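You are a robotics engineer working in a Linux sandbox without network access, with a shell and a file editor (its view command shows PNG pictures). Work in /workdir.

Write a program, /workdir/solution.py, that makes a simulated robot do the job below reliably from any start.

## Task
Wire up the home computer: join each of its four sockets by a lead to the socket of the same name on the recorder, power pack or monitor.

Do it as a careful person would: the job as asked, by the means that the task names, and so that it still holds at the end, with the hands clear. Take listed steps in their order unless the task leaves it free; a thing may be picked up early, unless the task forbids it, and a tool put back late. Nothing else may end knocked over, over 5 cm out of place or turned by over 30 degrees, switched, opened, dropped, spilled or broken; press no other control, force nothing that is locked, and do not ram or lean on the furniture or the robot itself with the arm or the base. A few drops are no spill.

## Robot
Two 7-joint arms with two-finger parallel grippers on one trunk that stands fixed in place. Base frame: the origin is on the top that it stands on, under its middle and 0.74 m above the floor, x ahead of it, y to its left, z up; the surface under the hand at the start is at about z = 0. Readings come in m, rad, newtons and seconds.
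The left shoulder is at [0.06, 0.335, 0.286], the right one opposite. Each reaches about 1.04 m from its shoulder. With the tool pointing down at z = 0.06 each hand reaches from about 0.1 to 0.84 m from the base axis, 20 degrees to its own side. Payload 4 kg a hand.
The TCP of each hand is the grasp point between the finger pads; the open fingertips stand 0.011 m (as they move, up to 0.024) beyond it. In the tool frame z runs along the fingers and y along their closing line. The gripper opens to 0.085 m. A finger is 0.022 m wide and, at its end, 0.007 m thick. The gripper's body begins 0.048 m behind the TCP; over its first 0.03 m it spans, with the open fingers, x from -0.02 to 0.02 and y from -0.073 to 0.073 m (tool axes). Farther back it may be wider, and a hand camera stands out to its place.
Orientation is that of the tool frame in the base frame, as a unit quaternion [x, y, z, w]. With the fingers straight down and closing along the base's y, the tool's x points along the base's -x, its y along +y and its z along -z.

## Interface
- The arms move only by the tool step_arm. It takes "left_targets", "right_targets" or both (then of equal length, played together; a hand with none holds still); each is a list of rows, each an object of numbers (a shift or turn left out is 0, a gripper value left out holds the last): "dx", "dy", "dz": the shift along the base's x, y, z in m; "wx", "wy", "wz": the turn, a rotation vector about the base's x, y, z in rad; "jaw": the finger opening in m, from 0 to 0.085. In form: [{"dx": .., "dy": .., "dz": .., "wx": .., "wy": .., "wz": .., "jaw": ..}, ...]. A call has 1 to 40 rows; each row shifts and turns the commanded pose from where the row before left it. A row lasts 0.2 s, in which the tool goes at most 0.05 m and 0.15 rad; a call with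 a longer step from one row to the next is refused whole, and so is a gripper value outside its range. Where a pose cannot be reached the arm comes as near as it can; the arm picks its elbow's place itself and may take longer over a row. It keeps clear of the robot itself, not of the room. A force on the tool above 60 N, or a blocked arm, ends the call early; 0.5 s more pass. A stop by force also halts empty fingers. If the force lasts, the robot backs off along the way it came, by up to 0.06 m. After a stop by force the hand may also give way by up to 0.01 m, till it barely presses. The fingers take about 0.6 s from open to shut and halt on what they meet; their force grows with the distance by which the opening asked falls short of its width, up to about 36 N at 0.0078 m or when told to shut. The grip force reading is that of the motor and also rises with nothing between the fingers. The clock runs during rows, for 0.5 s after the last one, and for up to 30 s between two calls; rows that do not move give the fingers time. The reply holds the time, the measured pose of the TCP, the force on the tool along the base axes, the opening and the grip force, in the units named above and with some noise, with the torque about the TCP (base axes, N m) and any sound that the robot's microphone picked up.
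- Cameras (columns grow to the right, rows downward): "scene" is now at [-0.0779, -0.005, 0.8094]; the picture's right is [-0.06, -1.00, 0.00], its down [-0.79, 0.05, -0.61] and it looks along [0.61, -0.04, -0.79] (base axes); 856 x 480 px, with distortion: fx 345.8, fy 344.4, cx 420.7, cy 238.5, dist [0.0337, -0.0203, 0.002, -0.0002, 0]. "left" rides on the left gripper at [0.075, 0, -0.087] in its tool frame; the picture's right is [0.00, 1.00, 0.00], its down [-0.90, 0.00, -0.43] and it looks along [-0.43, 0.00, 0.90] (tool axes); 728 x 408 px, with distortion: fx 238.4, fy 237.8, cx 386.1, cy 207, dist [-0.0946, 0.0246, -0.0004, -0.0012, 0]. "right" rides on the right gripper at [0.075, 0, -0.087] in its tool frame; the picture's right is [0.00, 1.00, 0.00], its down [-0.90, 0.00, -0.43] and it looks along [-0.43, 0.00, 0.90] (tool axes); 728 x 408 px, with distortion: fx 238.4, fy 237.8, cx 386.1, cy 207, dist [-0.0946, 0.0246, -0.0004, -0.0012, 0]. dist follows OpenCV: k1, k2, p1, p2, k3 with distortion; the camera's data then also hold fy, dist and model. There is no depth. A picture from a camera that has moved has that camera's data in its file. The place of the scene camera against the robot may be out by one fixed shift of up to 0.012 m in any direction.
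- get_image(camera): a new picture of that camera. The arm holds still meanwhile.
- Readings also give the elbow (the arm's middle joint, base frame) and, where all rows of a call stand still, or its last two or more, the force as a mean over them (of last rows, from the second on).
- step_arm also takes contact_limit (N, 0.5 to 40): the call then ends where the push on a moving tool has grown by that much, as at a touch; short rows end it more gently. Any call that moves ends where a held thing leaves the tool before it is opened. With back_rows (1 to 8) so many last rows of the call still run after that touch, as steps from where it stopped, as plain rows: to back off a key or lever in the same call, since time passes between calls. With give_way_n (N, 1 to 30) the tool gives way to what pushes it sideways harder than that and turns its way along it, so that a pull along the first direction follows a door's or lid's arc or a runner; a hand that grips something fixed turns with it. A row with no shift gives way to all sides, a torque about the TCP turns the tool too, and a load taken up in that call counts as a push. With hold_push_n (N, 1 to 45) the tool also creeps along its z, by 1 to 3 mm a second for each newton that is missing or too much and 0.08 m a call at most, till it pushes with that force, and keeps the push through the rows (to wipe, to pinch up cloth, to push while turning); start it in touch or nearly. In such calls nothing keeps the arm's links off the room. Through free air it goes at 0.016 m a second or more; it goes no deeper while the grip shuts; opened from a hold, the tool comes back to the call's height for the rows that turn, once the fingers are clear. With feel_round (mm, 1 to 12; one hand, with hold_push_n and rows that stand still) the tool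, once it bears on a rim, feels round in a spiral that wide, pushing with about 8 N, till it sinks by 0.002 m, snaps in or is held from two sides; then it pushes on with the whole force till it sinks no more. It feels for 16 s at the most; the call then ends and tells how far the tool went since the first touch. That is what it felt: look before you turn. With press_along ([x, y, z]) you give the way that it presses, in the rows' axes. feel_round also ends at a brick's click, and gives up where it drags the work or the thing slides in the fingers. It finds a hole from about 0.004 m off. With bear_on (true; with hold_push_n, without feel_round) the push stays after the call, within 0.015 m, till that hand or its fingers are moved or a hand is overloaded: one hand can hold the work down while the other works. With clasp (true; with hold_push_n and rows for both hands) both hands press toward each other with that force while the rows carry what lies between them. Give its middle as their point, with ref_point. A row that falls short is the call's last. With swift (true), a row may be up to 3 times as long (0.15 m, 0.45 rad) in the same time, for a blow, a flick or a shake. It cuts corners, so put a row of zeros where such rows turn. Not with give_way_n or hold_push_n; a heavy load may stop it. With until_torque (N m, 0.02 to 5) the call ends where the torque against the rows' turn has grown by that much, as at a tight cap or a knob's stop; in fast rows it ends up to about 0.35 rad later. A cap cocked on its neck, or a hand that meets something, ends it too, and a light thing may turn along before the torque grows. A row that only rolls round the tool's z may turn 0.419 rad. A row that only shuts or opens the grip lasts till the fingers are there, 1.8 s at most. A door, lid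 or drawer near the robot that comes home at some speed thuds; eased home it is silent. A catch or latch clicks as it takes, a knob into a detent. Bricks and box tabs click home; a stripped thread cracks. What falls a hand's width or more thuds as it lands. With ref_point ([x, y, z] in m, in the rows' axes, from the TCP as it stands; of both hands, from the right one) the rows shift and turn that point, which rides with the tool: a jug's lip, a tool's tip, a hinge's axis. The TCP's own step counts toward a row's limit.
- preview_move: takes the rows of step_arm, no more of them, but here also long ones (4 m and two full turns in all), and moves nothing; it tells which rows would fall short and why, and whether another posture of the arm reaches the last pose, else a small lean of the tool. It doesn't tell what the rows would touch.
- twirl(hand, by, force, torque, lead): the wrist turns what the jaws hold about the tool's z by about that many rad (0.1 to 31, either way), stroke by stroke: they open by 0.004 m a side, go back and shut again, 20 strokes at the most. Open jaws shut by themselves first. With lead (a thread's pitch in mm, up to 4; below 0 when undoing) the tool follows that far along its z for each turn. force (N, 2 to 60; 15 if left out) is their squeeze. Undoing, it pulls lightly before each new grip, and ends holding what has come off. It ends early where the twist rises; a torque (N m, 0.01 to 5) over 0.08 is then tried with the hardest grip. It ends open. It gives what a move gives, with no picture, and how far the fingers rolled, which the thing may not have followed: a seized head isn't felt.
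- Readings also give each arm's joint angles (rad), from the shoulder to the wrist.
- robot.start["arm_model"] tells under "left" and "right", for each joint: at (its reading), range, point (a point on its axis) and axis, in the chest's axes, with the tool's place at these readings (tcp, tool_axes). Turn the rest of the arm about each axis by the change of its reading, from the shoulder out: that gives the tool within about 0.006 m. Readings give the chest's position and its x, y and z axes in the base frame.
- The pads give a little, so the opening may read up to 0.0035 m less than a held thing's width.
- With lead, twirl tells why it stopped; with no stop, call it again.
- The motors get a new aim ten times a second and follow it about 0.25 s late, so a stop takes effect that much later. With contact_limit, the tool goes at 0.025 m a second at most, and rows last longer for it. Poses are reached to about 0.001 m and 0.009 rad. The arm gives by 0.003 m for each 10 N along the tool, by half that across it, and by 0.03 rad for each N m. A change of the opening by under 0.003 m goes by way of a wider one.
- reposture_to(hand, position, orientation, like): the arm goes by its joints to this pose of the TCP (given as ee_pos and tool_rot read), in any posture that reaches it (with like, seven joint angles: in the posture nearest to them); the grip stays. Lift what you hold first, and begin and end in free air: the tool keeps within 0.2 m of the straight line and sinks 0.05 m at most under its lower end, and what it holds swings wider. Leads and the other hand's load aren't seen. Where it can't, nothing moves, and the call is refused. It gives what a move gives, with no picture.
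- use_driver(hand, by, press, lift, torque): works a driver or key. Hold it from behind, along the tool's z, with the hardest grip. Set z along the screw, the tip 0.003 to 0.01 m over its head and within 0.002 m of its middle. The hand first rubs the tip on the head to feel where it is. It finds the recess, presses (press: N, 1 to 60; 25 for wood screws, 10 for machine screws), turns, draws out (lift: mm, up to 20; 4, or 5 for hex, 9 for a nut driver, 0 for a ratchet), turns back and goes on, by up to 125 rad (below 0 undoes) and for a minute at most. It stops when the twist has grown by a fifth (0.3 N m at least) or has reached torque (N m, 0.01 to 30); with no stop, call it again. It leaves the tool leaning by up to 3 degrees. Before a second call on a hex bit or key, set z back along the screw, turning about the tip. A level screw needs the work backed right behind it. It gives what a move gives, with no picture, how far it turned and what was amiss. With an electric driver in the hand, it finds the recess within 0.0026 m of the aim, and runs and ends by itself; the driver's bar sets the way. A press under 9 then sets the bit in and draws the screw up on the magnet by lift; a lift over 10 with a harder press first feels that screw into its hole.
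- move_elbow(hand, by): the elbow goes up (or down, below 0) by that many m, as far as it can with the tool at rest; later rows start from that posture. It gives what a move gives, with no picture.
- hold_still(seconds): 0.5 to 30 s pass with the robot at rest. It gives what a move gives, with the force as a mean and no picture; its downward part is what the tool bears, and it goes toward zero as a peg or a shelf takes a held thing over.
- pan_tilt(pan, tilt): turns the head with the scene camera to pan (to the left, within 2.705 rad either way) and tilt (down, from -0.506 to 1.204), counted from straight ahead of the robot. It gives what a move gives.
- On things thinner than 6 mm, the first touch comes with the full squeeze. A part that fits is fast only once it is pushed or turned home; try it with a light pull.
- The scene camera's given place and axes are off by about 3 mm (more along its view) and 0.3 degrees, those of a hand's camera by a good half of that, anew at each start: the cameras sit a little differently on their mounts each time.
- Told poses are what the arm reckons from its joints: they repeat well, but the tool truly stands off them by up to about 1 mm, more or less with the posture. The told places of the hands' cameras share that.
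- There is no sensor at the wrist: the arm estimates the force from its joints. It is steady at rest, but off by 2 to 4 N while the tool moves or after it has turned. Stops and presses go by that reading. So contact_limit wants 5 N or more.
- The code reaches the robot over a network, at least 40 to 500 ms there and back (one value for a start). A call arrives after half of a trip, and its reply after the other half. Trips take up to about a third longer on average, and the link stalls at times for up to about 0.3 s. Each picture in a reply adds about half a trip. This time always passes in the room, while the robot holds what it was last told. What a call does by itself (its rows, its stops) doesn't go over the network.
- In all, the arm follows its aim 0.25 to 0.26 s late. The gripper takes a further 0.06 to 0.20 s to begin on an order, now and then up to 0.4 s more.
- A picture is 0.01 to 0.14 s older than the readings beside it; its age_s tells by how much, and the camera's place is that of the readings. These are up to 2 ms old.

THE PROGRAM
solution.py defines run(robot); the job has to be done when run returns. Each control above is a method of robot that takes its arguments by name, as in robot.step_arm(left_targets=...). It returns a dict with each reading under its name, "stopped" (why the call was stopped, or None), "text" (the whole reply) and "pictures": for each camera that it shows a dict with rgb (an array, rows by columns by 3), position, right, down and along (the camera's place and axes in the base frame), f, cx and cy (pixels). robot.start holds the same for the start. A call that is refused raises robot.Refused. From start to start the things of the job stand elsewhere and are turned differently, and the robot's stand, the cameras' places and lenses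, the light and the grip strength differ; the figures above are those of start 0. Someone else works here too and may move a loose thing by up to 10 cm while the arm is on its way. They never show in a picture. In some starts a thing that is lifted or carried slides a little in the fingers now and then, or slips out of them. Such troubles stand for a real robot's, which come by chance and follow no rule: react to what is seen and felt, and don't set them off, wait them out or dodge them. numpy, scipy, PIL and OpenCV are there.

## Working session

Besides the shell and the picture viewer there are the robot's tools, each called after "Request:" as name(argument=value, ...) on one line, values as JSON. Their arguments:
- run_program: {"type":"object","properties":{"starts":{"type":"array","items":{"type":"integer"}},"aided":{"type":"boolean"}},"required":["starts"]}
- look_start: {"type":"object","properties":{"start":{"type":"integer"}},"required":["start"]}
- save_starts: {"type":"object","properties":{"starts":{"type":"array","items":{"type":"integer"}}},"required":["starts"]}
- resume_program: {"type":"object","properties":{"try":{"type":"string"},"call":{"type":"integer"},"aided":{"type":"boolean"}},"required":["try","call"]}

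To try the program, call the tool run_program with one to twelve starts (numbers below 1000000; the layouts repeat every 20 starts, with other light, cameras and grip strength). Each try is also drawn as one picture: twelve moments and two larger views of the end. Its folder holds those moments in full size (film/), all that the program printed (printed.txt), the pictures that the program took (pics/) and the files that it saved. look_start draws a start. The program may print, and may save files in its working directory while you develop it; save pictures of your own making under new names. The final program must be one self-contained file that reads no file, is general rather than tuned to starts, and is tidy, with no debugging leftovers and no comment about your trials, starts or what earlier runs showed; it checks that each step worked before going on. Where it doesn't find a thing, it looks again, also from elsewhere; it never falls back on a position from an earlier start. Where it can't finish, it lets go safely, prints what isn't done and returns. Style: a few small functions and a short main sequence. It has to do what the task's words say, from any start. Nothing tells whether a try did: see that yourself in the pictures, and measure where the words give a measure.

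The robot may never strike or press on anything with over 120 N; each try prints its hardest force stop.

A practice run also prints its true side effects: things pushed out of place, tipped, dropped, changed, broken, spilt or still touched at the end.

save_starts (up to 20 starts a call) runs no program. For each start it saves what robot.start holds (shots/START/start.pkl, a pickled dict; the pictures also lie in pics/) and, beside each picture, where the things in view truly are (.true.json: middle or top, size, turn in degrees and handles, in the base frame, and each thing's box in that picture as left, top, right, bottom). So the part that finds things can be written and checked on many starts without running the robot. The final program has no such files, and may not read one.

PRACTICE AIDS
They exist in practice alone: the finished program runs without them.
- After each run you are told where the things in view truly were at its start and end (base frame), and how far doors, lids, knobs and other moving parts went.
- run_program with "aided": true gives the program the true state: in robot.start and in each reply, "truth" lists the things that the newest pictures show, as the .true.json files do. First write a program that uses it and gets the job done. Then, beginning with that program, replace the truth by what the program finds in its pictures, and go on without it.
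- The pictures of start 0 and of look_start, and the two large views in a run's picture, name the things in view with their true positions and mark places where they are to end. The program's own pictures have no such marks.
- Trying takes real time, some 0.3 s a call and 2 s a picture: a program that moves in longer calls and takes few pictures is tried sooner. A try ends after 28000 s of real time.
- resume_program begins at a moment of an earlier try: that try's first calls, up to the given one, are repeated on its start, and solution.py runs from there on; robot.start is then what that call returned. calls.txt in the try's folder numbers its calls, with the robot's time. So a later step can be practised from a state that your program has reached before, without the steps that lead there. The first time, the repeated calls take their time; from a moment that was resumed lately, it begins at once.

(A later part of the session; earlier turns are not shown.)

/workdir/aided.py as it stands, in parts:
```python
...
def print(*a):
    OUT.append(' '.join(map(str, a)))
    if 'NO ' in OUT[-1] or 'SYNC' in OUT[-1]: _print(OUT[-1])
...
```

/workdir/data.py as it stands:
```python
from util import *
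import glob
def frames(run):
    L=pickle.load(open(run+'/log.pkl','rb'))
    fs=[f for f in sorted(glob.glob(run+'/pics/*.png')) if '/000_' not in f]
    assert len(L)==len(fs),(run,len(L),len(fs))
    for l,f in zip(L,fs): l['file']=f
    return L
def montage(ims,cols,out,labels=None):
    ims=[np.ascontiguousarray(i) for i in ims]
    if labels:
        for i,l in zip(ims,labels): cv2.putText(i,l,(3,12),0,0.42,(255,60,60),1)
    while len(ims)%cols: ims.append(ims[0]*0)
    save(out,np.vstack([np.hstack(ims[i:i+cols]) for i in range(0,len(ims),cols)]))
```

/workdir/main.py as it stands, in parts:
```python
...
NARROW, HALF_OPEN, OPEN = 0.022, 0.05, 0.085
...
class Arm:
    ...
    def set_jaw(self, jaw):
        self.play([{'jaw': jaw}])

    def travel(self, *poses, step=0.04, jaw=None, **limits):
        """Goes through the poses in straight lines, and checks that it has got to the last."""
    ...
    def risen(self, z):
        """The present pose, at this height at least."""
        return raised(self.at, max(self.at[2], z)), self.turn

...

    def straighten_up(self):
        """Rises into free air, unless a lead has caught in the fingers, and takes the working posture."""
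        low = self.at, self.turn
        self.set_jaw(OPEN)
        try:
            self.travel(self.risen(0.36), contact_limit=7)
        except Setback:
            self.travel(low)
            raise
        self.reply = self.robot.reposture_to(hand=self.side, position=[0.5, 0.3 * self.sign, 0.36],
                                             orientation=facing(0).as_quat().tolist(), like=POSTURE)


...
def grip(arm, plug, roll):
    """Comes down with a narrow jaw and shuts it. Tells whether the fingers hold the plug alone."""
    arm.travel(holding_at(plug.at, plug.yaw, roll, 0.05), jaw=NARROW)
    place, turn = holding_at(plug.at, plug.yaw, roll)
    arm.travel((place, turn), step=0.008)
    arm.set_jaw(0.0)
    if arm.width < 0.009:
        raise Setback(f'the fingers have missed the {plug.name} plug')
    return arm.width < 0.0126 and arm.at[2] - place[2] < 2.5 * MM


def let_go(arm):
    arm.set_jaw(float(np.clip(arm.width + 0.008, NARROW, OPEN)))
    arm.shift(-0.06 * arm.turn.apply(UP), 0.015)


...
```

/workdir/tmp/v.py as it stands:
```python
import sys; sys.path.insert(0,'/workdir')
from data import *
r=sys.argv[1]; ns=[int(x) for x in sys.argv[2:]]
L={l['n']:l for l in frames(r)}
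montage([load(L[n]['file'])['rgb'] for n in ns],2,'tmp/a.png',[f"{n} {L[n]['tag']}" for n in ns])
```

```bash
cd /workdir; grep -vE "push_home/shift" runs/015_start8/out.txt | cut -c1-250 | head -120
```

```text
  1 r let_go/set_jaw         t=402.1 at=[ 0.6247 -0.3468  0.0283] cmd=[0 0 0] short=[-0.1  0.  -0.2] F=[0.4, -2.5, 0.7] w=0.0216   
  2 r let_go/shift           t=403.5 at=[ 0.6243 -0.3476  0.088 ] cmd=[ 0.3  0.  60. ] short=[0.7 0.8 0.3] F=[-0.3, -1.8, -2.8] w=0.022   
  3 r straighten_up/set_jaw  t=404.9 at=[ 0.6251 -0.3468  0.0881] cmd=[0 0 0] short=[-0.8 -0.8 -0.1] F=[1.5, -1.8, -1.7] w=0.0848   
  4 r straighten_up/travel   t=407.8 at=[ 0.6245 -0.3475  0.1327] cmd=[  0.    0.  271.9] short=[  0.6   0.7 227.3] F=[-3.8, 1.9, -0.7] w=0.0848 ["stopped in row 2 (right hand): the force on the tool changed by as much as was asked; the commanded pos
  5 r straighten_up/travel   t=409.0 at=[ 0.6242 -0.3473  0.0883] cmd=[ -0.2  -0.1 -44.7] short=[ 0.1 -0.3 -0.3] F=[0.1, -0.7, 0.6] w=0.0848   
  6 r straighten_up/set_jaw  t=409.8 at=[ 0.6244 -0.3473  0.0883] cmd=[0 0 0] short=[-0.2  0.   0. ] F=[0.4, -0.4, 1.0] w=0.0848   
  7 r straighten_up/travel   t=413.0 at=[ 0.6244 -0.3478  0.1423] cmd=[  0.    0.  271.7] short=[  0.    0.5 217.7] F=[-2.8, 1.9, -2.0] w=0.0848 ["stopped in row 2 (right hand): the force on the tool changed by as much as was asked; the commanded pos
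  8 r straighten_up/travel   t=414.2 at=[ 0.6245 -0.3464  0.0884] cmd=[ -0.2   0.5 -54. ] short=[-0.3 -0.9 -0.1] F=[-1.9, 1.0, -1.4] w=0.0848   
  9 r straighten_up/set_jaw  t=415.1 at=[ 0.6245 -0.3465  0.0883] cmd=[0 0 0] short=[0.  0.1 0.1] F=[-1.8, 1.0, -0.8] w=0.0848   
 10 r straighten_up/travel   t=426.7 at=[ 0.6241 -0.3462  0.3599] cmd=[  0.    0.  271.7] short=[ 0.4 -0.3  0.1] F=[0.3, 0.2, -2.7] w=0.0848   
 11 r recover/straighten_up  t=430.8 at=[ 0.4997 -0.3004  0.3598] cmd=[0 0 0] short=[124.4 -45.8   0.1] F=[0.3, 3.3, 0.8] w=0.0848   [0.051, 0.309, -0.023, 1.318, 0.01, 1.517, -0.073]
 12 l straighten_up/set_jaw  t=431.6 at=[0.5007 0.3301 0.2811] cmd=[0 0 0] short=[ 0.   0.  -0.1] F=[1.2, -0.4, 1.0] w=0.0852   
 13 l straighten_up/travel   t=435.6 at=[0.5004 0.3304 0.3596] cmd=[ 0.   0.  78.9] short=[ 0.3 -0.3  0.4] F=[0.2, 1.2, 1.0] w=0.0852   
 14 l recover/straighten_up  t=436.6 at=[0.5008 0.2995 0.3597] cmd=[0 0 0] short=[-0.4 30.9 -0.1] F=[-1.1, 0.6, 1.1] w=0.0852   [0.056, 0.312, -0.019, 1.312, 0.009, 1.52, -0.073]
 15 l survey/travel          t=439.1 at=[0.5388 0.2205 0.1403] cmd=[  39.2  -79.5 -219.7] short=[ 1.2 -0.5 -0.3] F=[-0.7, 1.2, 0.4] w=0.0852   
 16 picture left survey 
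 17 l survey/travel          t=443.6 at=[0.5181 0.0306 0.1406] cmd=[ -21.7 -189.5   -0.3] short=[-1.   0.4 -0.6] F=[-1.2, 2.1, 1.2] w=0.0852   
 18 picture left survey 
 19 l park/travel            t=448.4 at=[0.4997 0.3316 0.2801] cmd=[-18.1 299.4 139.4] short=[ 0.3 -1.6 -0.1] F=[-1.5, 1.3, 1.4] w=0.0852   
 20 r survey/travel          t=451.0 at=[ 0.54   -0.1499  0.1401] cmd=[  40.3  150.4 -219.8] short=[0.4 0.8 0.2] F=[0.0, 1.0, 0.2] w=0.0848   
 21 picture right survey 
 22 r survey/travel          t=455.3 at=[ 0.5398 -0.3295  0.1408] cmd=[   0.  -180.1   -0.1] short=[ 0.2 -0.5 -0.8] F=[0.8, -0.6, 2.3] w=0.0848   
 23 picture right survey 
## survey [Socket(MIC [ 0.45  -0.309] 0.0 open), Socket(EAR [ 0.459 -0.141] 0.0 F), Socket(MIC [ 0.453 -0.202] 0.0 F), Socket(EAR [ 0.453 -0.367] 0.0 F), Socket(VIDEO [0.449 0.008] 0.0 F), Socket(VIDEO [0.459 0.288] 0.0 open), Socket(POWER [ 0.457 -0
 24 r loose_plugs/travel     t=459.7 at=[ 0.613  -0.3156  0.22  ] cmd=[73.2 14.  79.2] short=[0.  0.1 0. ] F=[1.0, 0.0, 0.1] w=0.0848   
 25 picture right work/loose_plugs 
 26 l loose_plugs/travel     t=463.2 at=[0.6095 0.0053 0.2197] cmd=[ 109.8 -325.9  -60.1] short=[-0.2 -0.5  0.2] F=[-1.9, 1.2, 0.8] w=0.0852   
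 27 picture left work/loose_plugs 
## loose_plugs [Plug(MIC [ 0.627  -0.3345] yaw=60 fit=0.79 crowd=0.000 clear=True pale=0.079)]
## next_job [Plug(MIC [ 0.627  -0.3345] yaw=60 fit=0.79 crowd=0.000 clear=True pale=0.079), Socket(MIC [ 0.45  -0.309] 0.0 open)]
 28 l park/travel            t=466.4 at=[0.4991 0.3299 0.2798] cmd=[-109.5  324.7   60.3] short=[0.9 0.1 0.2] F=[-0.6, 1.1, 1.0] w=0.0852   
 29 r inspect/travel         t=468.0 at=[ 0.5102 -0.3091  0.0995] cmd=[-103.     6.6 -120. ] short=[-0.3  0.2  0.4] F=[-0.1, 1.1, 1.5] w=0.0848   
 30 picture right work/inspect 
## inspect Socket(MIC [ 0.452 -0.307] 2.5 open)
 31 r hover/travel           t=471.0 at=[ 0.6286 -0.3336  0.0862] cmd=[117.3 -24.5 -13.5] short=[-1.1 -0.  -0.2] F=[-1.3, -0.9, 1.7] w=0.05   
 32 picture right work/hover 
## hover Plug(MIC [ 0.628  -0.3375] yaw=62 fit=0.90 crowd=0.096 clear=False pale=0.112)
 33 r grip/travel            t=472.4 at=[ 0.628  -0.3367  0.0758] cmd=[ -0.1  -3.  -10.2] short=[0.5 0.1 0.2] F=[-0.1, -0.5, 1.3] w=0.022   
 34 r grip/travel            t=474.6 at=[ 0.6281 -0.3375  0.026 ] cmd=[  0.5   0.1 -49.8] short=[0.4 0.9 0. ] F=[0.6, 1.1, 1.9] w=0.022   
 35 r grip/set_jaw           t=475.6 at=[ 0.6289 -0.3372  0.026 ] cmd=[0 0 0] short=[-0.8 -0.3  0. ] F=[-0.9, 1.2, -0.1] w=0.0116   
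## grip True
## free_spot [ 0.639  -0.3585  0.006 ]
 36 r lay_aside/travel       t=478.0 at=[ 0.6394 -0.3574  0.0276] cmd=[ 11.  -20.9   1. ] short=[ 0.5 -0.7 -0.6] F=[0.8, -0.3, 0.4] w=0.0116   
 37 r let_go/set_jaw         t=479.6 at=[ 0.6396 -0.3583  0.0274] cmd=[0 0 0] short=[-0.2  0.9  0.2] F=[0.7, 0.1, 0.8] w=0.022   
 38 r let_go/shift           t=481.2 at=[ 0.6377 -0.3583  0.0864] cmd=[-0.5  0.  60. ] short=[1.4 0.  1. ] F=[-3.6, 0.1, -2.8] w=0.022   
 39 r loose_plugs/travel     t=483.2 at=[ 0.6147 -0.254   0.2209] cmd=[-24.7 103.8 133.6] short=[-1.7 -0.5 -0.9] F=[1.6, -0.9, 1.2] w=0.0852   
 40 picture right work/loose_plugs 
 41 l loose_plugs/travel     t=486.5 at=[0.6165 0.0617 0.2201] cmd=[ 116.9 -267.9  -59.8] short=[-0.3 -0.3  0. ] F=[0.1, 2.0, 1.5] w=0.0852   
 42 picture left work/loose_plugs 
## loose_plugs [Plug(MIC [ 0.638  -0.3565] yaw=60 fit=0.85 crowd=0.000 clear=True pale=0.114), Plug(VIDEO [0.514 0.282] yaw=10 fit=0.76 crowd=0.111 clear=False)]
## next_job [Plug(MIC [ 0.638  -0.3565] yaw=60 fit=0.85 crowd=0.000 clear=True pale=0.114), Socket(MIC [ 0.452 -0.307] 2.5 open)]
 43 l park/travel            t=489.5 at=[0.4995 0.3303 0.2799] cmd=[-116.5  268.3   59.9] short=[ 0.5 -0.3  0.1] F=[1.3, 2.0, 1.0] w=0.0852   
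 44 r inspect/travel         t=491.3 at=[ 0.511  -0.3047  0.1003] cmd=[-102.8  -50.4 -120.9] short=[ 0.7  0.2 -0.8] F=[1.0, 1.3, -1.2] w=0.0852   
 45 picture right work/inspect 
 46 r inspect/travel         t=492.6 at=[ 0.511  -0.2744  0.0994] cmd=[-0.4 30.3 -0.3] short=[-0.4 -0.   0.6] F=[1.2, 1.0, -1.4] w=0.0852   
 47 picture right work/inspect 
 48 r inspect/travel         t=494.2 at=[ 0.5131 -0.3343  0.1005] cmd=[  2.3 -60.    0.6] short=[ 0.2 -0.1 -0.5] F=[0.0, -0.1, -0.3] w=0.0852   
 49 picture right work/inspect 
SETBACK in inspect the MIC socket is not where it was
 50 r straighten_up/set_jaw  t=495.3 at=[ 0.5132 -0.3344  0.1004] cmd=[0 0 0] short=[-0.1  0.1  0.1] F=[0.2, 0.0, -0.3] w=0.0852   
 51 r straighten_up/travel   t=506.5 at=[ 0.513  -0.334   0.3601] cmd=[  0.    0.  259.6] short=[ 0.2 -0.4 -0.1] F=[-0.6, -0.1, -0.3] w=0.0852   
 52 r recover/straighten_up  t=508.2 at=[ 0.5    -0.3001  0.36  ] cmd=[0 0 0] short=[ 13.  -33.9   0.1] F=[0.1, 0.3, 0.4] w=0.0852   [0.033, 0.305, -0.051, 1.321, 0.019, 1.511, -0.08]
 53 l straighten_up/set_jaw  t=509.0 at=[0.4996 0.3296 0.2798] cmd=[0 0 0] short=[ 0.   0.  -0.1] F=[-1.9, 1.6, 0.8] w=0.0852   
 54 l straighten_up/travel   t=513.0 at=[0.4994 0.3298 0.3602] cmd=[ 0.   0.  80.2] short=[ 0.2 -0.2 -0.2] F=[0.3, -0.5, -0.3] w=0.0852   
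 55 l recover/straighten_up  t=514.2 at=[0.5004 0.2995 0.3597] cmd=[0 0 0] short=[-1.  30.3  0.5] F=[-0.5, 0.5, 0.9] w=0.0852   [0.054, 0.311, -0.017, 1.316, 0.005, 1.518, -0.068]
 56 l survey/travel          t=516.6 at=[0.5397 0.2801 0.1404] cmd=[  39.6  -19.5 -219.7] short=[ 0.3 -0.1 -0.4] F=[-0.1, 0.8, -0.3] w=0.0852   
 57 picture left survey 
 58 l survey/travel          t=521.1 at=[0.5389 0.0809 0.1391] cmd=[  -1.1 -199.6   -0.4] short=[-0.3 -0.4  0.9] F=[2.0, 0.5, -0.3] w=0.0852   
 59 picture left survey 
 60 l park/travel            t=525.3 at=[0.499  0.3302 0.2808] cmd=[-38.9 249.1 140.9] short=[ 1.  -0.2 -0.8] F=[0.4, -0.7, -1.1] w=0.0852   
 61 r survey/travel          t=528.1 at=[ 0.5393 -0.0901  0.1393] cmd=[  40.   210.1 -220. ] short=[0.9 0.2 0.8] F=[-0.2, 0.9, 0.4] w=0.0852   
 62 picture right survey 
 63 r survey/travel          t=532.5 at=[ 0.5402 -0.2704  0.1405] cmd=[   0.7 -179.9    0.7] short=[-0.2  0.4 -0.5] F=[-0.1, -1.3, 2.2] w=0.0852   
 64 picture right survey 
## survey [Socket(MIC [ 0.454 -0.202] 0.0 F), Socket(VIDEO [0.46  0.287] 0.0 open), Socket(VIDEO [0.455 0.008] 0.0 F), Socket(EAR [ 0.4688 -0.3403] 10.0 F), Socket(EAR [ 0.453 -0.142] 0.0 F), Socket(MIC [ 0.4582 -0.2813] 10.0 open), Socket(POWER [ 0.
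 65 r loose_plugs/travel     t=536.4 at=[ 0.6166 -0.1808  0.2196] cmd=[75.9 88.8 79.5] short=[-0.5 -0.8  0.4] F=[0.3, 0.4, -1.9] w=0.0852   
 66 picture right work/loose_plugs 
 67 l loose_plugs/travel     t=540.2 at=[0.6169 0.1228 0.2207] cmd=[ 117.5 -208.2  -60.8] short=[-0.1 -1.2 -1. ] F=[1.2, 0.2, -2.3] w=0.0852   
 68 picture left work/loose_plugs 
## loose_plugs [Plug(MIC [ 0.6371 -0.3576] yaw=60 fit=0.83 crowd=0.034 clear=False pale=0.096), Plug(VIDEO [0.5135 0.281 ] yaw=10 fit=0.81 crowd=0.070 clear=False)]
## next_job [Plug(MIC [ 0.6371 -0.3576] yaw=60 fit=0.83 crowd=0.034 clear=False pale=0.096), Socket(MIC [ 0.4582 -0.2813] 10.0 open)]
 69 l park/travel            t=543.7 at=[0.5003 0.3297 0.2796] cmd=[-116.9  207.2   59.3] short=[-0.3  0.3  0.4] F=[-0.2, -0.5, 0.6] w=0.0852   
 70 r inspect/travel         t=545.5 at=[ 0.5162 -0.2719  0.1002] cmd=[ -99.3  -90.  -119.6] short=[ 1.   1.2 -0.2] F=[0.9, 0.9, 1.0] w=0.0852   
 71 picture right work/inspect 
## inspect Socket(MIC [ 0.4602 -0.2811] 9.5 open)
 72 r hover/travel           t=548.4 at=[ 0.6378 -0.356   0.0857] cmd=[121.4 -84.9 -14.2] short=[-0.2 -0.8  0.3] F=[0.0, 1.1, 0.9] w=0.0504   
 73 picture right work/hover 
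## hover Plug(MIC [ 0.6381 -0.3606] yaw=58 fit=0.92 crowd=0.000 clear=True pale=0.131)
 74 r grip/travel            t=549.7 at=[ 0.6389 -0.3598  0.0761] cmd=[ 0.8 -3.8 -9.7] short=[-0.3  0.  -0.1] F=[0.3, 2.0, 0.8] w=0.0224   
 75 r grip/travel            t=552.0 at=[ 0.6386 -0.3602  0.0256] cmd=[ -0.3   0.  -50.1] short=[0.  0.4 0.4] F=[-1.6, -2.0, 1.1] w=0.0224   
 76 r grip/set_jaw           t=553.2 at=[ 0.6388 -0.3596  0.0266] cmd=[0 0 0] short=[-0.2 -0.6 -1. ] F=[-1.1, -0.4, 1.4] w=0.012   
## grip True
 77 r carry/travel           t=564.6 at=[ 0.5125 -0.2722  0.0523] cmd=[-126.3   87.3   26. ] short=[-0.  -0.1  0.3] F=[0.8, 1.5, 0.1] w=0.012   
 78 picture right plug_in/line_up 
## held_sideways 0.00039999999999996305
 79 r line_up/shift          t=566.0 at=[ 0.4981 -0.2758  0.0525] cmd=[-14.7  -3.4   0.3] short=[-0.3  0.2  0.1] F=[3.1, 1.2, -2.2] w=0.012   
## push_home Socket(MIC [ 0.4602 -0.2811] 9.5 open)
 94 r let_go/set_jaw         t=581.3 at=[ 0.4694 -0.2804  0.0525] cmd=[0 0 0] short=[ 0.  -1.   0.2] F=[1.4, 0.7, -0.7] w=0.0216   
 95 r let_go/shift           t=582.9 at=[ 0.4696 -0.2805  0.1128] cmd=[-0.2 -0.3 60. ] short=[-0.4 -0.2 -0.3] F=[1.2, 1.7, -2.9] w=0.0216   
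 96 r inspect/travel         t=584.1 at=[ 0.5195 -0.2711  0.0997] cmd=[ 49.8   9.3 -12.8] short=[-0.1 -0.1  0.3] F=[-0.2, 0.3, 0.8] w=0.0852   
 97 picture right plug_in/inspect 
## inspect Socket(MIC [ 0.4535 -0.2833] 10.0 F)
 98 r loose_plugs/travel     t=586.5 at=[ 0.6133 -0.2429  0.2199] cmd=[ 94.2  28.5 120.3] short=[0.4 0.3 0.1] F=[-1.8, 0.6, -1.8] w=0.0852   
 99 picture right work/loose_plugs 
100 l loose_plugs/travel     t=590.3 at=[0.6161 0.062  0.2192] cmd=[ 116.2 -267.7  -59.6] short=[0.5 0.  0.9] F=[2.3, 1.3, -0.1] w=0.0852   
101 picture left work/loose_plugs 
## loose_plugs [Plug(VIDEO [0.5145 0.282 ] yaw=10 fit=0.76 crowd=0.108 clear=False)]
## next_job [Plug(VIDEO [0.5145 0.282 ] yaw=10 fit=0.76 crowd=0.108 clear=False), Socket(VIDEO [0.46  0.287] 0.0 open)]
102 r park/travel            t=592.3 at=[ 0.5001 -0.3298  0.2797] cmd=[-113.3  -87.1   60.1] short=[-0.1 -0.2  0.3] F=[0.8, 0.4, -0.2] w=0.0852   
103 l inspect/travel         t=594.6 at=[0.5197 0.2865 0.1004] cmd=[ -96.1  225.  -119.2] short=[ 0.3  0.2 -0.5] F=[1.8, 0.5, -0.5] w=0.0852   
104 picture left work/inspect 
## inspect Socket(VIDEO [0.459 0.287] -3.0 open)
105 l hover/travel           t=596.4 at=[0.516  0.2822 0.0858] cmd=[ -4.2  -4.3 -14.4] short=[-0.5 -0.   0.2] F=[1.9, -0.1, -0.6] w=0.0504   
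106 picture left work/hover 
## hover Plug(VIDEO [0.5155 0.28  ] yaw=14 fit=0.95 crowd=0.001 clear=True)
107 l grip/travel            t=597.9 at=[0.516  0.2801 0.0763] cmd=[ 0.5 -2.  -9.8] short=[ 0.5  0.1 -0.3] F=[-0.1, -2.2, 0.3] w=0.0224   
108 l grip/travel            t=600.1 at=[0.5169 0.28   0.0258] cmd=[  0.5   0.1 -50.3] short=[-0.4  0.2  0.2] F=[0.6, -1.2, -0.2] w=0.0224   
109 l grip/set_jaw           t=601.3 at=[0.517  0.2801 0.0259] cmd=[0 0 0] short=[-0.1 -0.1 -0.1] F=[0.1, -2.6, -1.1] w=0.0116   
## grip True
110 l carry/travel           t=607.2 at=[0.5078 0.2842 0.0516] cmd=[-9.1  4.3 26. ] short=[0.1 0.2 0.3] F=[0.0, 2.3, 1.1] w=0.0116   
```

View /workdir/runs/015_start8/film.png

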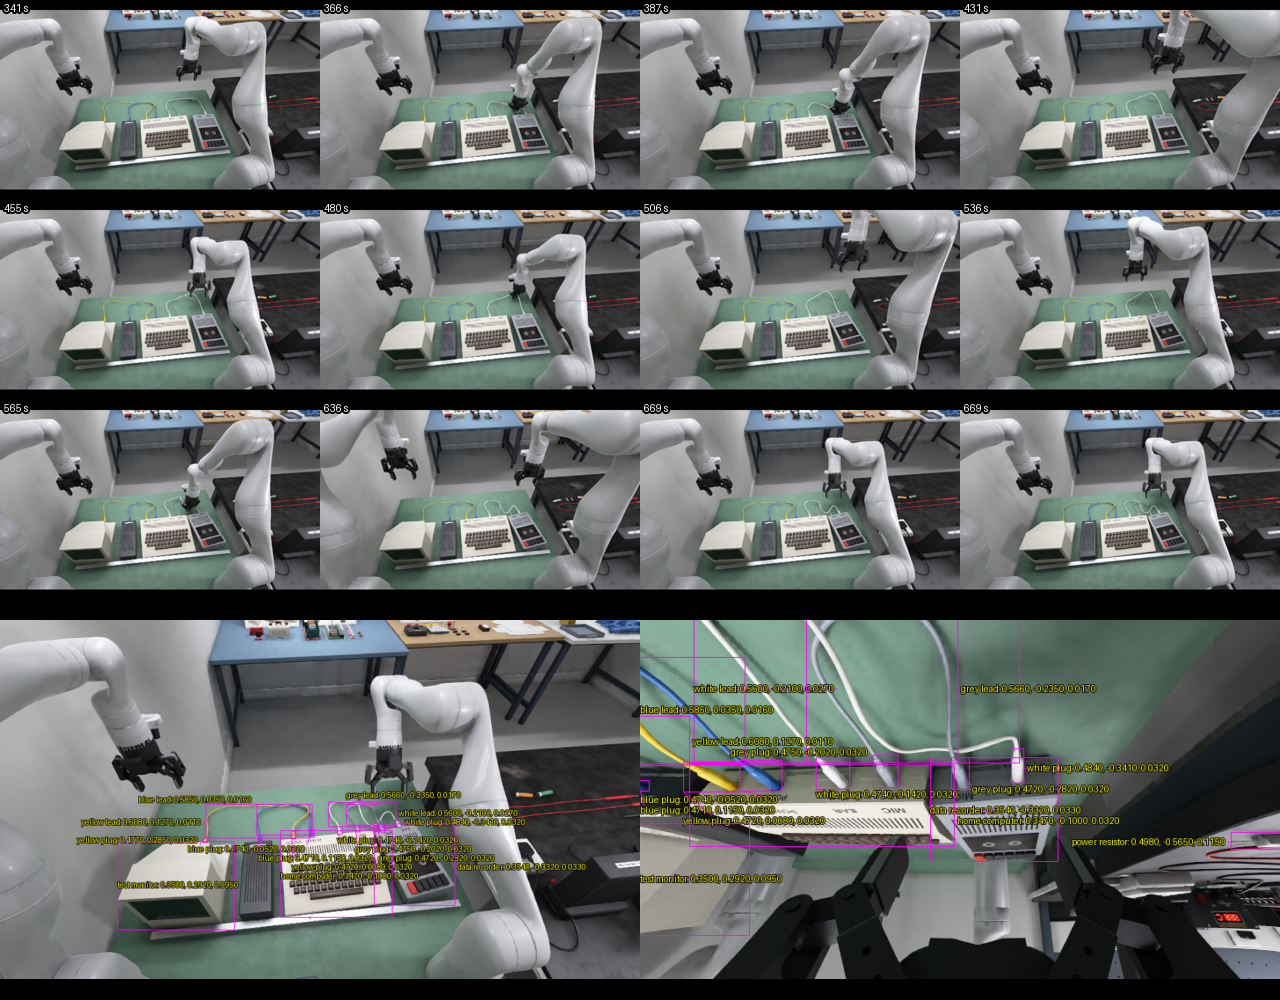

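```bash
cd /workdir; python3 tmp/v.py runs/015_start8 25 32 40 45; python3 - <<'E'
import sys; sys.path.insert(0,'/workdir')
from data import *
for l in frames('runs/015_start8'):
    for t in l['truth'] or []:
        if t['name']=='data recorder': print(l['n'],l['tag'],t['centre'],t['yaw'])
E
```

```text
16 survey [0.347, -0.343, 0.033] 92.0
21 survey [0.347, -0.343, 0.033] 92.0
23 survey [0.347, -0.343, 0.033] 92.0
25 work/loose_plugs [0.347, -0.343, 0.033] 92.0
27 work/loose_plugs [0.347, -0.343, 0.033] 92.0
30 work/inspect [0.347, -0.343, 0.033] 92.0
32 work/hover [0.347, -0.343, 0.033] 92.0
40 work/loose_plugs [0.361, -0.33, 0.033] 100.0
42 work/loose_plugs [0.361, -0.33, 0.033] 100.0
45 work/inspect [0.361, -0.33, 0.033] 100.0
47 work/inspect [0.361, -0.33, 0.033] 100.0
49 work/inspect [0.361, -0.33, 0.033] 100.0
57 survey [0.361, -0.33, 0.033] 100.0
59 survey [0.361, -0.33, 0.033] 100.0
62 survey [0.361, -0.33, 0.033] 100.0
64 survey [0.361, -0.33, 0.033] 100.0
66 work/loose_plugs [0.361, -0.33, 0.033] 100.0
68 work/loose_plugs [0.361, -0.33, 0.033] 100.0
71 work/inspect [0.361, -0.33, 0.033] 100.0
73 work/hover [0.361, -0.33, 0.033] 100.0
78 plug_in/line_up [0.361, -0.33, 0.033] 100.0
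97 plug_in/inspect [0.354, -0.332, 0.033] 100.0
99 work/loose_plugs [0.354, -0.332, 0.033] 100.0
101 work/loose_plugs [0.354, -0.332, 0.033] 100.0
104 work/inspect [0.354, -0.332, 0.033] 100.0
106 work/hover [0.354, -0.332, 0.033] 100.0
111 plug_in/line_up [0.354, -0.332, 0.033] 100.0
125 plug_in/inspect [0.354, -0.332, 0.033] 100.0
133 survey [0.354, -0.332, 0.033] 100.0
138 survey [0.354, -0.332, 0.033] 100.0
140 survey [0.354, -0.332, 0.033] 100.0
```

View /workdir/tmp/a.png

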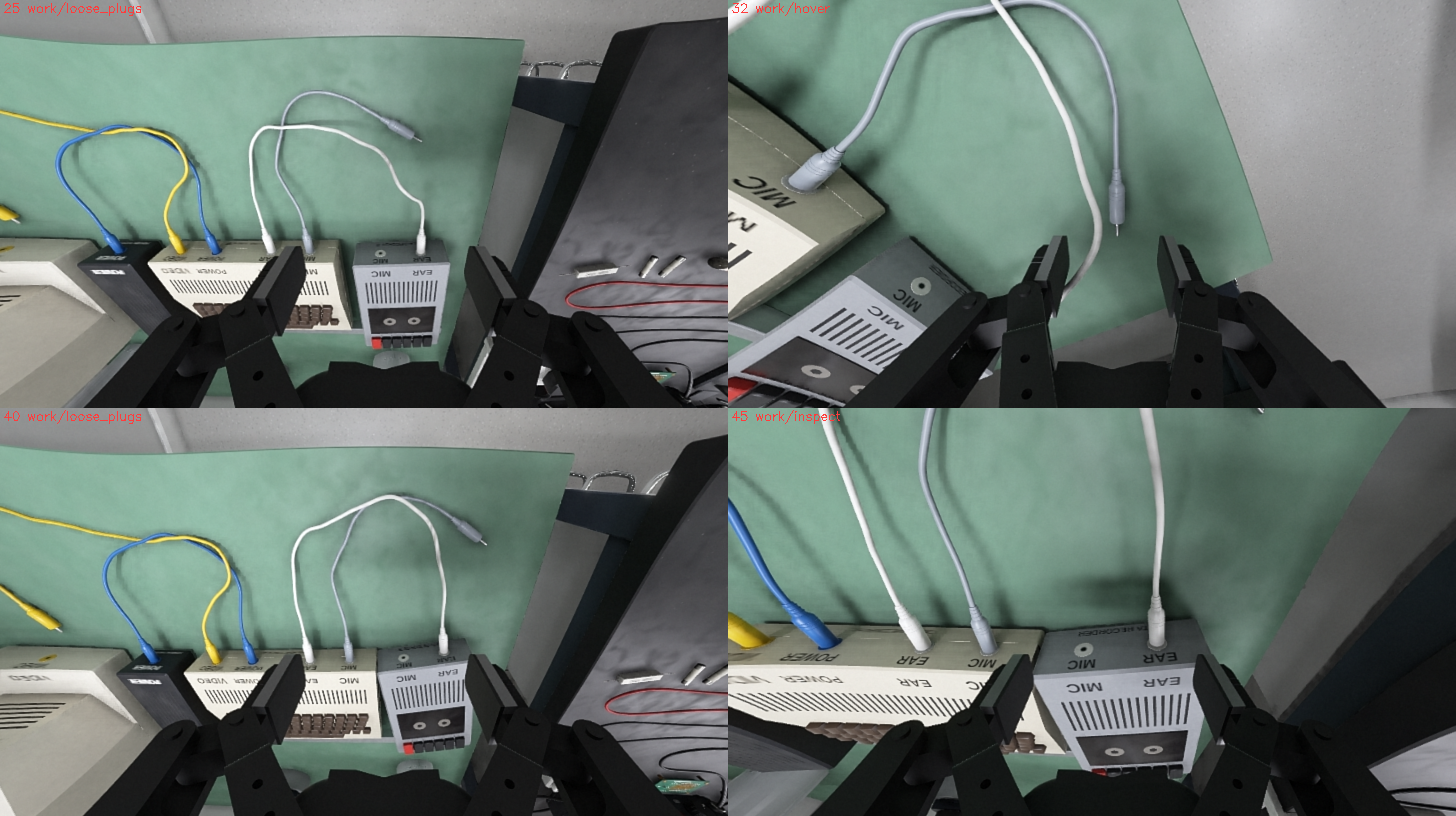

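```bash
cd /workdir; python3 - <<'E'
s=open('main.py').read()
def rep(a,b):
    global s
    assert s.count(a)==1,(s.count(a),a)
    s=s.replace(a,b)
rep('''    def straighten_up(self):
        """Rises into free air, unless a lead has caught in the fingers, and takes the working posture."""
        low = self.at, self.turn
        self.set_jaw(OPEN)
        try:
            self.travel(self.risen(0.36), contact_limit=7)
        except Setback:
            self.travel(low)
            raise
''','''    def rise(self, z):
        """Goes up with open fingers, and comes back down where a lead has caught in them."""
        low = self.at, self.turn
        self.set_jaw(OPEN)
        try:
            self.travel(self.risen(z), contact_limit=7)
        except Setback:
            self.travel(low)
            raise

    def straighten_up(self):
        """Rises into free air and takes the working posture."""
        self.rise(0.36)
''')
rep('''def let_go(arm):
    arm.set_jaw(float(np.clip(arm.width + 0.008, NARROW, OPEN)))
''','''def let_go(arm, jaw=NARROW):
    arm.set_jaw(float(np.clip(arm.width + 0.008, jaw, OPEN)))
''')
rep('''step=0.008)
    let_go(arm)
''','''step=0.008)
    let_go(arm, HALF_OPEN)
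    arm.rise(0.28)
''')
open('main.py','w').write(s)
E
cat main.py shim.py > solution.py; python3 -c "import solution"; sed -n '250,256p;273,280p' runs/015_start8/calls.txt
```

```text
250 388.8 s step_arm
251 391.0 s step_arm
252 401.1 s step_arm
253 402.1 s step_arm
254 403.5 s step_arm
255 404.9 s step_arm
256 407.8 s step_arm
273 451.1 s get_image
274 455.3 s step_arm
275 455.4 s get_image
276 459.7 s step_arm
277 459.8 s get_image
278 463.2 s step_arm
279 463.3 s get_image
280 466.4 s step_arm
```

Request:
resume_program(try="015_start8", call=276, aided=true)

```text
start 8: the program ran to its end; ended at 706 s after 127 calls; force stops 0; side effects: none; picture: runs/016_start8/film.png
truly, at the start (base frame, m): white lead middle [0.666, -0.255, 0.004]; white plug middle [0.524, -0.157, 0.006], turned 99.0 degrees; white plug middle [0.561, -0.393, 0.006], turned 99.0 degrees; grey lead middle [0.681, -0.221, 0.003]; grey plug middle [0.568, -0.217, 0.006], turned 124.0 degrees; grey plug middle [0.639, -0.325, 0.006], turned 123.0 degrees; blue lead middle [0.729, 0.042, -0.004]; blue plug middle [0.605, -0.075, 0.006], turned 88.0 degrees; blue plug middle [0.656, 0.175, 0.006], turned 85.0 degrees; yellow lead middle [0.679, 0.115, 0.002]; yellow plug middle [0.59, -0.109, 0.006], turned 105.0 degrees; yellow plug middle [0.518, 0.28, 0.006], turned 102.0 degrees; power resistor middle [0.498, -0.565, 0.115], turned 98.0 degrees; data recorder middle [0.358, -0.349, 0.033], turned 91.0 degrees; power pack middle [0.345, 0.115, 0.031], turned 90.0 degrees; fuse middle [0.5, -0.635, 0.113], turned -175.0 degrees
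truly, at the end (base frame, m): white lead middle [0.546, -0.226, 0.032]; white plug middle [0.474, -0.143, 0.032], turned 91.0 degrees; white plug middle [0.483, -0.341, 0.032], turned 99.0 degrees; grey lead middle [0.566, -0.235, 0.016]; grey plug middle [0.474, -0.203, 0.032], turned 92.0 degrees; grey plug middle [0.472, -0.281, 0.032], turned 99.0 degrees; blue lead middle [0.585, 0.035, 0.016]; blue plug middle [0.473, -0.053, 0.032], turned 91.0 degrees; blue plug middle [0.471, 0.115, 0.032], turned 90.0 degrees; yellow lead middle [0.608, 0.126, 0.011]; yellow plug middle [0.472, 0.007, 0.032], turned 90.0 degrees; yellow plug middle [0.477, 0.285, 0.032], turned 87.0 degrees; data recorder middle [0.354, -0.331, 0.033], turned 99.0 degrees; test monitor middle [0.35, 0.292, 0.095], turned 87.0 degrees; power resistor middle [0.498, -0.565, 0.115], turned 98.0 degrees; home computer middle [0.347, -0.1, 0.032], turned 91.0 degrees
Looking again: the right arm was stopped: stopped in row 3 (right hand): the force on the tool changed by as much as was asked; the commanded pose now lies on the row's line, as far along as the tool got.
Looking again: the right arm was stopped: stopped in row 3 (right hand): the force on the tool changed by as much as was asked; the commanded pose now lies on the row's line, as far along as the tool got.
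All four leads are plugged in.
```

```bash
cd /workdir; grep -vE "push_home/shift|survey" runs/016_start8/out.txt | cut -c1-210 | head -70;  python3 - <<'E'
import sys; sys.path.insert(0,'/workdir')
from data import *
last=None
for l in frames('runs/016_start8'):
    for t in l['truth'] or []:
        if t['name']=='data recorder' and t['centre']!=last: print(l['n'],l['tag'],t['centre'],t['yaw']); last=t['centre']
E
```

```text
  1 r rise/set_jaw           t=460.5 at=[ 0.6127 -0.3155  0.2198] cmd=[0 0 0] short=[0.2 0.  0. ] F=[0.5, 0.2, 0.2] w=0.0848   
  2 r rise/travel            t=466.9 at=[ 0.613  -0.3157  0.3598] cmd=[  0.    0.  140.2] short=[-0.3  0.2  0.2] F=[-1.2, 1.5, -2.1] w=0.0848   
  3 r recover/straighten_up  t=469.4 at=[ 0.4995 -0.2995  0.3603] cmd=[0 0 0] short=[113.5 -16.2  -0.5] F=[2.2, -0.9, 0.2] w=0.0848   [0.035, 0.307, -0.047, 1.319, 0.016, 1.515, -0.08]
  4 l rise/set_jaw           t=470.2 at=[0.4998 0.3306 0.2799] cmd=[0 0 0] short=[ 0.  -0.1  0. ] F=[-1.5, 0.7, 0.5] w=0.0852   
  5 l rise/travel            t=474.3 at=[0.4997 0.3306 0.3604] cmd=[ 0.   0.  80.1] short=[ 0.1  0.  -0.4] F=[1.5, -1.1, 1.7] w=0.0852   
  6 l recover/straighten_up  t=475.3 at=[0.5002 0.2998 0.3598] cmd=[0 0 0] short=[-0.5 30.8  0.6] F=[0.5, 0.1, 0.1] w=0.0852   [0.059, 0.309, -0.01, 1.318, 0.003, 1.515, -0.07]
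 11 l park/travel            t=487.4 at=[0.4997 0.3298 0.2799] cmd=[-28.3 274.6 138.2] short=[0.3 0.2 0.1] F=[2.0, -1.0, 0.4] w=0.0852   
 16 r loose_plugs/travel     t=498.7 at=[ 0.613  -0.2551  0.2201] cmd=[72.8 45.1 79.5] short=[-0.5  0.1 -0.1] F=[-0.4, -0.6, -1.2] w=0.0848   
 17 picture right work/loose_plugs 
 18 l loose_plugs/travel     t=502.0 at=[0.6148 0.0611 0.22  ] cmd=[ 114.3 -268.3  -59.9] short=[-0.5  0.  -0.4] F=[-0.1, 1.1, 0.5] w=0.0852   
 19 picture left work/loose_plugs 
## loose_plugs [Plug(MIC [ 0.6275 -0.334 ] yaw=60 fit=0.86 crowd=0.000 clear=True pale=0.111), Plug(VIDEO [0.514  0.2815] yaw=10 fit=0.76 crowd=0.109 clear=False)]
## next_job [Plug(MIC [ 0.6275 -0.334 ] yaw=60 fit=0.86 crowd=0.000 clear=True pale=0.111), Socket(MIC [ 0.45  -0.307] 0.0 open)]
 20 l park/travel            t=504.9 at=[0.4992 0.3306 0.2796] cmd=[-114.8  268.9   60. ] short=[ 0.8 -0.6  0.4] F=[1.0, 0.1, 1.1] w=0.0852   
 21 r inspect/travel         t=506.7 at=[ 0.5097 -0.3073  0.0995] cmd=[-103.   -51.9 -120.1] short=[0.2 0.5 0.2] F=[0.7, 0.8, -0.8] w=0.0848   
 22 picture right work/inspect 
## inspect Socket(MIC [ 0.452 -0.307] 2.0 open)
 23 r hover/travel           t=509.7 at=[ 0.6279 -0.3329  0.0863] cmd=[118.3 -25.8 -13.5] short=[ 0.1 -0.2 -0.3] F=[-1.5, 1.2, -0.5] w=0.05   
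 24 picture right work/hover 
## hover Plug(MIC [ 0.6275 -0.338 ] yaw=60 fit=0.90 crowd=0.096 clear=False pale=0.111)
 25 r grip/travel            t=511.0 at=[ 0.6282 -0.3367  0.0758] cmd=[  0.1  -4.2 -10.3] short=[-0.2 -0.4  0.2] F=[-0.7, -0.2, -0.3] w=0.022   
 26 r grip/travel            t=513.2 at=[ 0.628  -0.3377  0.0261] cmd=[ -0.2  -0.4 -49.8] short=[ 0.   0.6 -0.1] F=[-0.1, 1.3, -0.3] w=0.022   
 27 r grip/set_jaw           t=514.3 at=[ 0.628  -0.3377  0.0262] cmd=[0 0 0] short=[ 0.   0.  -0.1] F=[-0.1, 1.1, -0.2] w=0.012   
## grip True
## free_spot [ 0.6435 -0.352   0.006 ]
 28 r lay_aside/travel       t=516.5 at=[ 0.6451 -0.3516  0.0267] cmd=[ 16.4 -13.9   0.8] short=[-0.7 -0.   0.3] F=[-2.3, 0.7, -0.4] w=0.0116   
 29 r let_go/set_jaw         t=517.7 at=[ 0.6451 -0.3516  0.0268] cmd=[0 0 0] short=[ 0.   0.  -0.1] F=[-2.9, 1.1, -0.1] w=0.05   
 30 r let_go/shift           t=519.3 at=[ 0.643  -0.3521  0.0861] cmd=[ 0.1  0.  60. ] short=[2.2 0.5 0.7] F=[-3.2, -0.3, -2.4] w=0.0496   
 31 r rise/set_jaw           t=520.6 at=[ 0.6433 -0.3529  0.0863] cmd=[0 0 0] short=[-0.3  0.8 -0.2] F=[-3.4, -1.6, -2.7] w=0.0848   
 32 r rise/travel            t=524.6 at=[ 0.6431 -0.3514  0.1591] cmd=[  0.    0.  193.7] short=[  0.2  -1.5 120.9] F=[-3.1, 1.2, -3.5] w=0.0848 ["stopped in row 3 (right hand): the force on the tool changed by
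 33 r rise/travel            t=525.8 at=[ 0.6449 -0.3526  0.0874] cmd=[ -0.1  -0.7 -73. ] short=[-1.9  0.5 -1.3] F=[0.5, 1.8, 0.9] w=0.0852   
 34 r rise/set_jaw           t=526.6 at=[ 0.6447 -0.3525  0.0875] cmd=[0 0 0] short=[ 0.2 -0.1 -0.1] F=[0.3, 1.9, 0.5] w=0.0852   
 35 r rise/travel            t=531.3 at=[ 0.6432 -0.3522  0.1764] cmd=[  0.    0.  272.5] short=[  1.5  -0.3 183.6] F=[-2.1, -0.4, -3.6] w=0.0852 ["stopped in row 3 (right hand): the force on the tool changed b
 36 r rise/travel            t=532.7 at=[ 0.6463 -0.3528  0.0882] cmd=[  1.7  -0.4 -89. ] short=[-1.4  0.2 -0.8] F=[-0.3, -1.8, 0.3] w=0.0852   
 37 r rise/set_jaw           t=533.5 at=[ 0.6462 -0.3528  0.0885] cmd=[0 0 0] short=[ 0.1  0.  -0.3] F=[-0.3, -2.5, -0.3] w=0.0852   
 38 r rise/travel            t=545.2 at=[ 0.6464 -0.3527  0.3602] cmd=[  0.    0.  271.5] short=[-0.2 -0.1 -0.2] F=[-0.9, 0.1, -1.7] w=0.0852   
 39 r recover/straighten_up  t=547.8 at=[ 0.5    -0.3001  0.3597] cmd=[0 0 0] short=[146.4 -52.6   0.5] F=[-0.2, 1.7, 0.9] w=0.0852   [0.058, 0.309, -0.014, 1.318, 0.009, 1.518, -0.07]
 40 l rise/set_jaw           t=548.6 at=[0.4996 0.3301 0.2794] cmd=[0 0 0] short=[-0.1  0.   0. ] F=[0.7, 0.7, -0.1] w=0.0852   
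 41 l rise/travel            t=552.6 at=[0.4991 0.3297 0.3605] cmd=[ 0.   0.  80.6] short=[ 0.5  0.4 -0.5] F=[-0.7, -1.2, -1.9] w=0.0852   
 42 l recover/straighten_up  t=553.7 at=[0.5002 0.2993 0.3599] cmd=[0 0 0] short=[-1.1 30.4  0.6] F=[1.1, -0.4, 0.8] w=0.0852   [0.066, 0.311, -0.007, 1.314, 0.007, 1.52, -0.068]
 47 l park/travel            t=565.5 at=[0.4999 0.3301 0.2801] cmd=[-17.3 298.1 139.5] short=[ 0.1 -0.1 -0.1] F=[1.8, 0.0, 1.2] w=0.0852   
 52 r loose_plugs/travel     t=576.5 at=[ 0.6174 -0.3019  0.2208] cmd=[77.1 27.9 80.5] short=[-0.4  0.2 -0.8] F=[-2.0, 2.3, -2.0] w=0.0852   
 53 picture right work/loose_plugs 
 54 l loose_plugs/travel     t=580.0 at=[0.6101 0.0047 0.219 ] cmd=[ 109.4 -324.8  -60.1] short=[-0.2  0.   0.7] F=[-0.2, -0.7, -1.1] w=0.0852   
 55 picture left work/loose_plugs 
## loose_plugs [Plug(MIC [ 0.642  -0.3507] yaw=60 fit=0.81 crowd=0.000 clear=True pale=0.104)]
## next_job [Plug(MIC [ 0.642  -0.3507] yaw=60 fit=0.81 crowd=0.000 clear=True pale=0.104), Socket(MIC [ 0.4527 -0.2815] 10.0 open)]
 56 l park/travel            t=583.1 at=[0.4997 0.3294 0.2806] cmd=[-110.1  325.3   61. ] short=[ 0.3  0.6 -0.6] F=[0.2, -2.3, -0.8] w=0.0852   
 57 r inspect/travel         t=585.0 at=[ 0.5114 -0.271   0.0993] cmd=[-105.6   30.8 -120.8] short=[ 0.4 -0.1  0.5] F=[1.3, 0.0, 0.4] w=0.0852   
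 58 picture right work/inspect 
## inspect Socket(MIC [ 0.4549 -0.2823] 9.0 open)
 59 r hover/travel           t=587.8 at=[ 0.6429 -0.3503  0.0861] cmd=[131.1 -78.9 -13.3] short=[-0.4  0.4 -0.1] F=[-0.5, 1.8, -2.3] w=0.0504   
 60 picture right work/hover 
## hover Plug(MIC [ 0.643  -0.3527] yaw=58 fit=0.90 crowd=0.008 clear=True pale=0.125)
 61 r grip/travel            t=589.1 at=[ 0.6431 -0.352   0.0761] cmd=[  0.6  -1.6 -10.1] short=[ 0.4  0.1 -0.1] F=[-1.2, 0.6, 2.2] w=0.0224   
 62 r grip/travel            t=591.4 at=[ 0.644  -0.352   0.0251] cmd=[  0.4   0.1 -50.1] short=[-0.5  0.1  0.9] F=[0.5, 0.8, 0.9] w=0.0224   
 63 r grip/set_jaw           t=592.6 at=[ 0.6439 -0.3519  0.0264] cmd=[0 0 0] short=[ 0.1 -0.1 -1.3] F=[-1.2, 0.5, 0.8] w=0.012   
## grip True
 64 r carry/travel           t=604.0 at=[ 0.5076 -0.2736  0.0519] cmd=[-136.7   77.9   26. ] short=[-0.4 -0.4  0.5] F=[0.2, 1.9, 1.9] w=0.012   
 65 picture right plug_in/line_up 
## held_sideways 9.999999999996412e-05
 66 r line_up/shift          t=605.5 at=[ 0.4923 -0.2771  0.0528] cmd=[-15.7  -3.    0.5] short=[-0.4  0.5 -0.4] F=[1.4, 1.8, -1.6] w=0.012   
## push_home Socket(MIC [ 0.4549 -0.2823] 9.0 open)
 78 r let_go/set_jaw         t=618.0 at=[ 0.4707 -0.2808  0.0522] cmd=[0 0 0] short=[0.  0.  0.1] F=[3.7, 0.4, -1.4] w=0.0216   
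 79 r let_go/shift           t=619.4 at=[ 0.4701 -0.28    0.1123] cmd=[-0.3  0.2 60. ] short=[ 0.3 -0.6 -0.1] F=[1.8, 1.5, -0.1] w=0.0216   
 80 r inspect/travel         t=621.2 at=[ 0.5141 -0.2727  0.0997] cmd=[ 44.    7.1 -12.3] short=[ 0.  -0.2  0.3] F=[-1.3, 0.9, -0.6] w=0.0852   
 81 picture right plug_in/inspect 
## inspect Socket(MIC [ 0.4529 -0.2826] 9.0 F)
 82 r loose_plugs/travel     t=623.6 at=[ 0.6169 -0.2421  0.2204] cmd=[102.9  30.4 120.3] short=[ 0.1 -0.2 -0.4] F=[0.5, -0.6, -1.5] w=0.0852   
 83 picture right work/loose_plugs 
8 survey [0.347, -0.343, 0.033] 92.0
44 survey [0.354, -0.33, 0.033] 99.0
81 plug_in/inspect [0.354, -0.331, 0.033] 99.0
```

```bash
cd /workdir; grep -E "^## next_job" runs/013_start8/out.txt | cut -c1-160 | head -12; python3 tmp/v.py runs/013_start8 $(grep -E "picture right work/loose" runs/013_start8/out.txt | awk '{print $1}' | head -6)
```

```text
## next_job [Plug(EAR [ 0.5575 -0.392 ] yaw=10 fit=0.91 crowd=0.000 pale=0.292), Socket(EAR [ 0.464 -0.376] 0.0 open)]
## next_job [Plug(POWER [0.653  0.1775] yaw=-10 fit=0.81 crowd=0.007), Socket(POWER [0.454 0.116] 0.0 open)]
## next_job [Plug(MIC [ 0.5645 -0.215 ] yaw=30 fit=0.73 crowd=0.000 pale=0.106), Socket(MIC [ 0.45  -0.206] 0.0 open)]
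## next_job [Plug(EAR [ 0.5185 -0.156 ] yaw=10 fit=0.87 crowd=0.000 pale=0.379), Socket(EAR [ 0.45  -0.145] 0.0 open)]
## next_job [Plug(POWER [ 0.6065 -0.075 ] yaw=0 fit=0.88 crowd=0.003), Socket(POWER [ 0.456 -0.057] 0.0 open)]
## next_job [Plug(VIDEO [ 0.5485 -0.134 ] yaw=20 fit=0.83 crowd=0.021), Socket(VIDEO [0.449 0.005] 0.0 open)]
## next_job [Plug(MIC [ 0.6245 -0.337 ] yaw=60 fit=0.76 crowd=0.011 pale=0.244), Socket(MIC [ 0.463 -0.316] 0.0 open)]
## next_job [Plug(VIDEO [ 0.5475 -0.109 ] yaw=10 fit=0.78 crowd=0.026), Socket(VIDEO [0.45  0.003] 0.0 open)]
## next_job [Plug(MIC [ 0.6205 -0.3475] yaw=60 fit=0.68 crowd=0.003 pale=0.080), Socket(MIC [ 0.453 -0.317] 0.0 open)]
```

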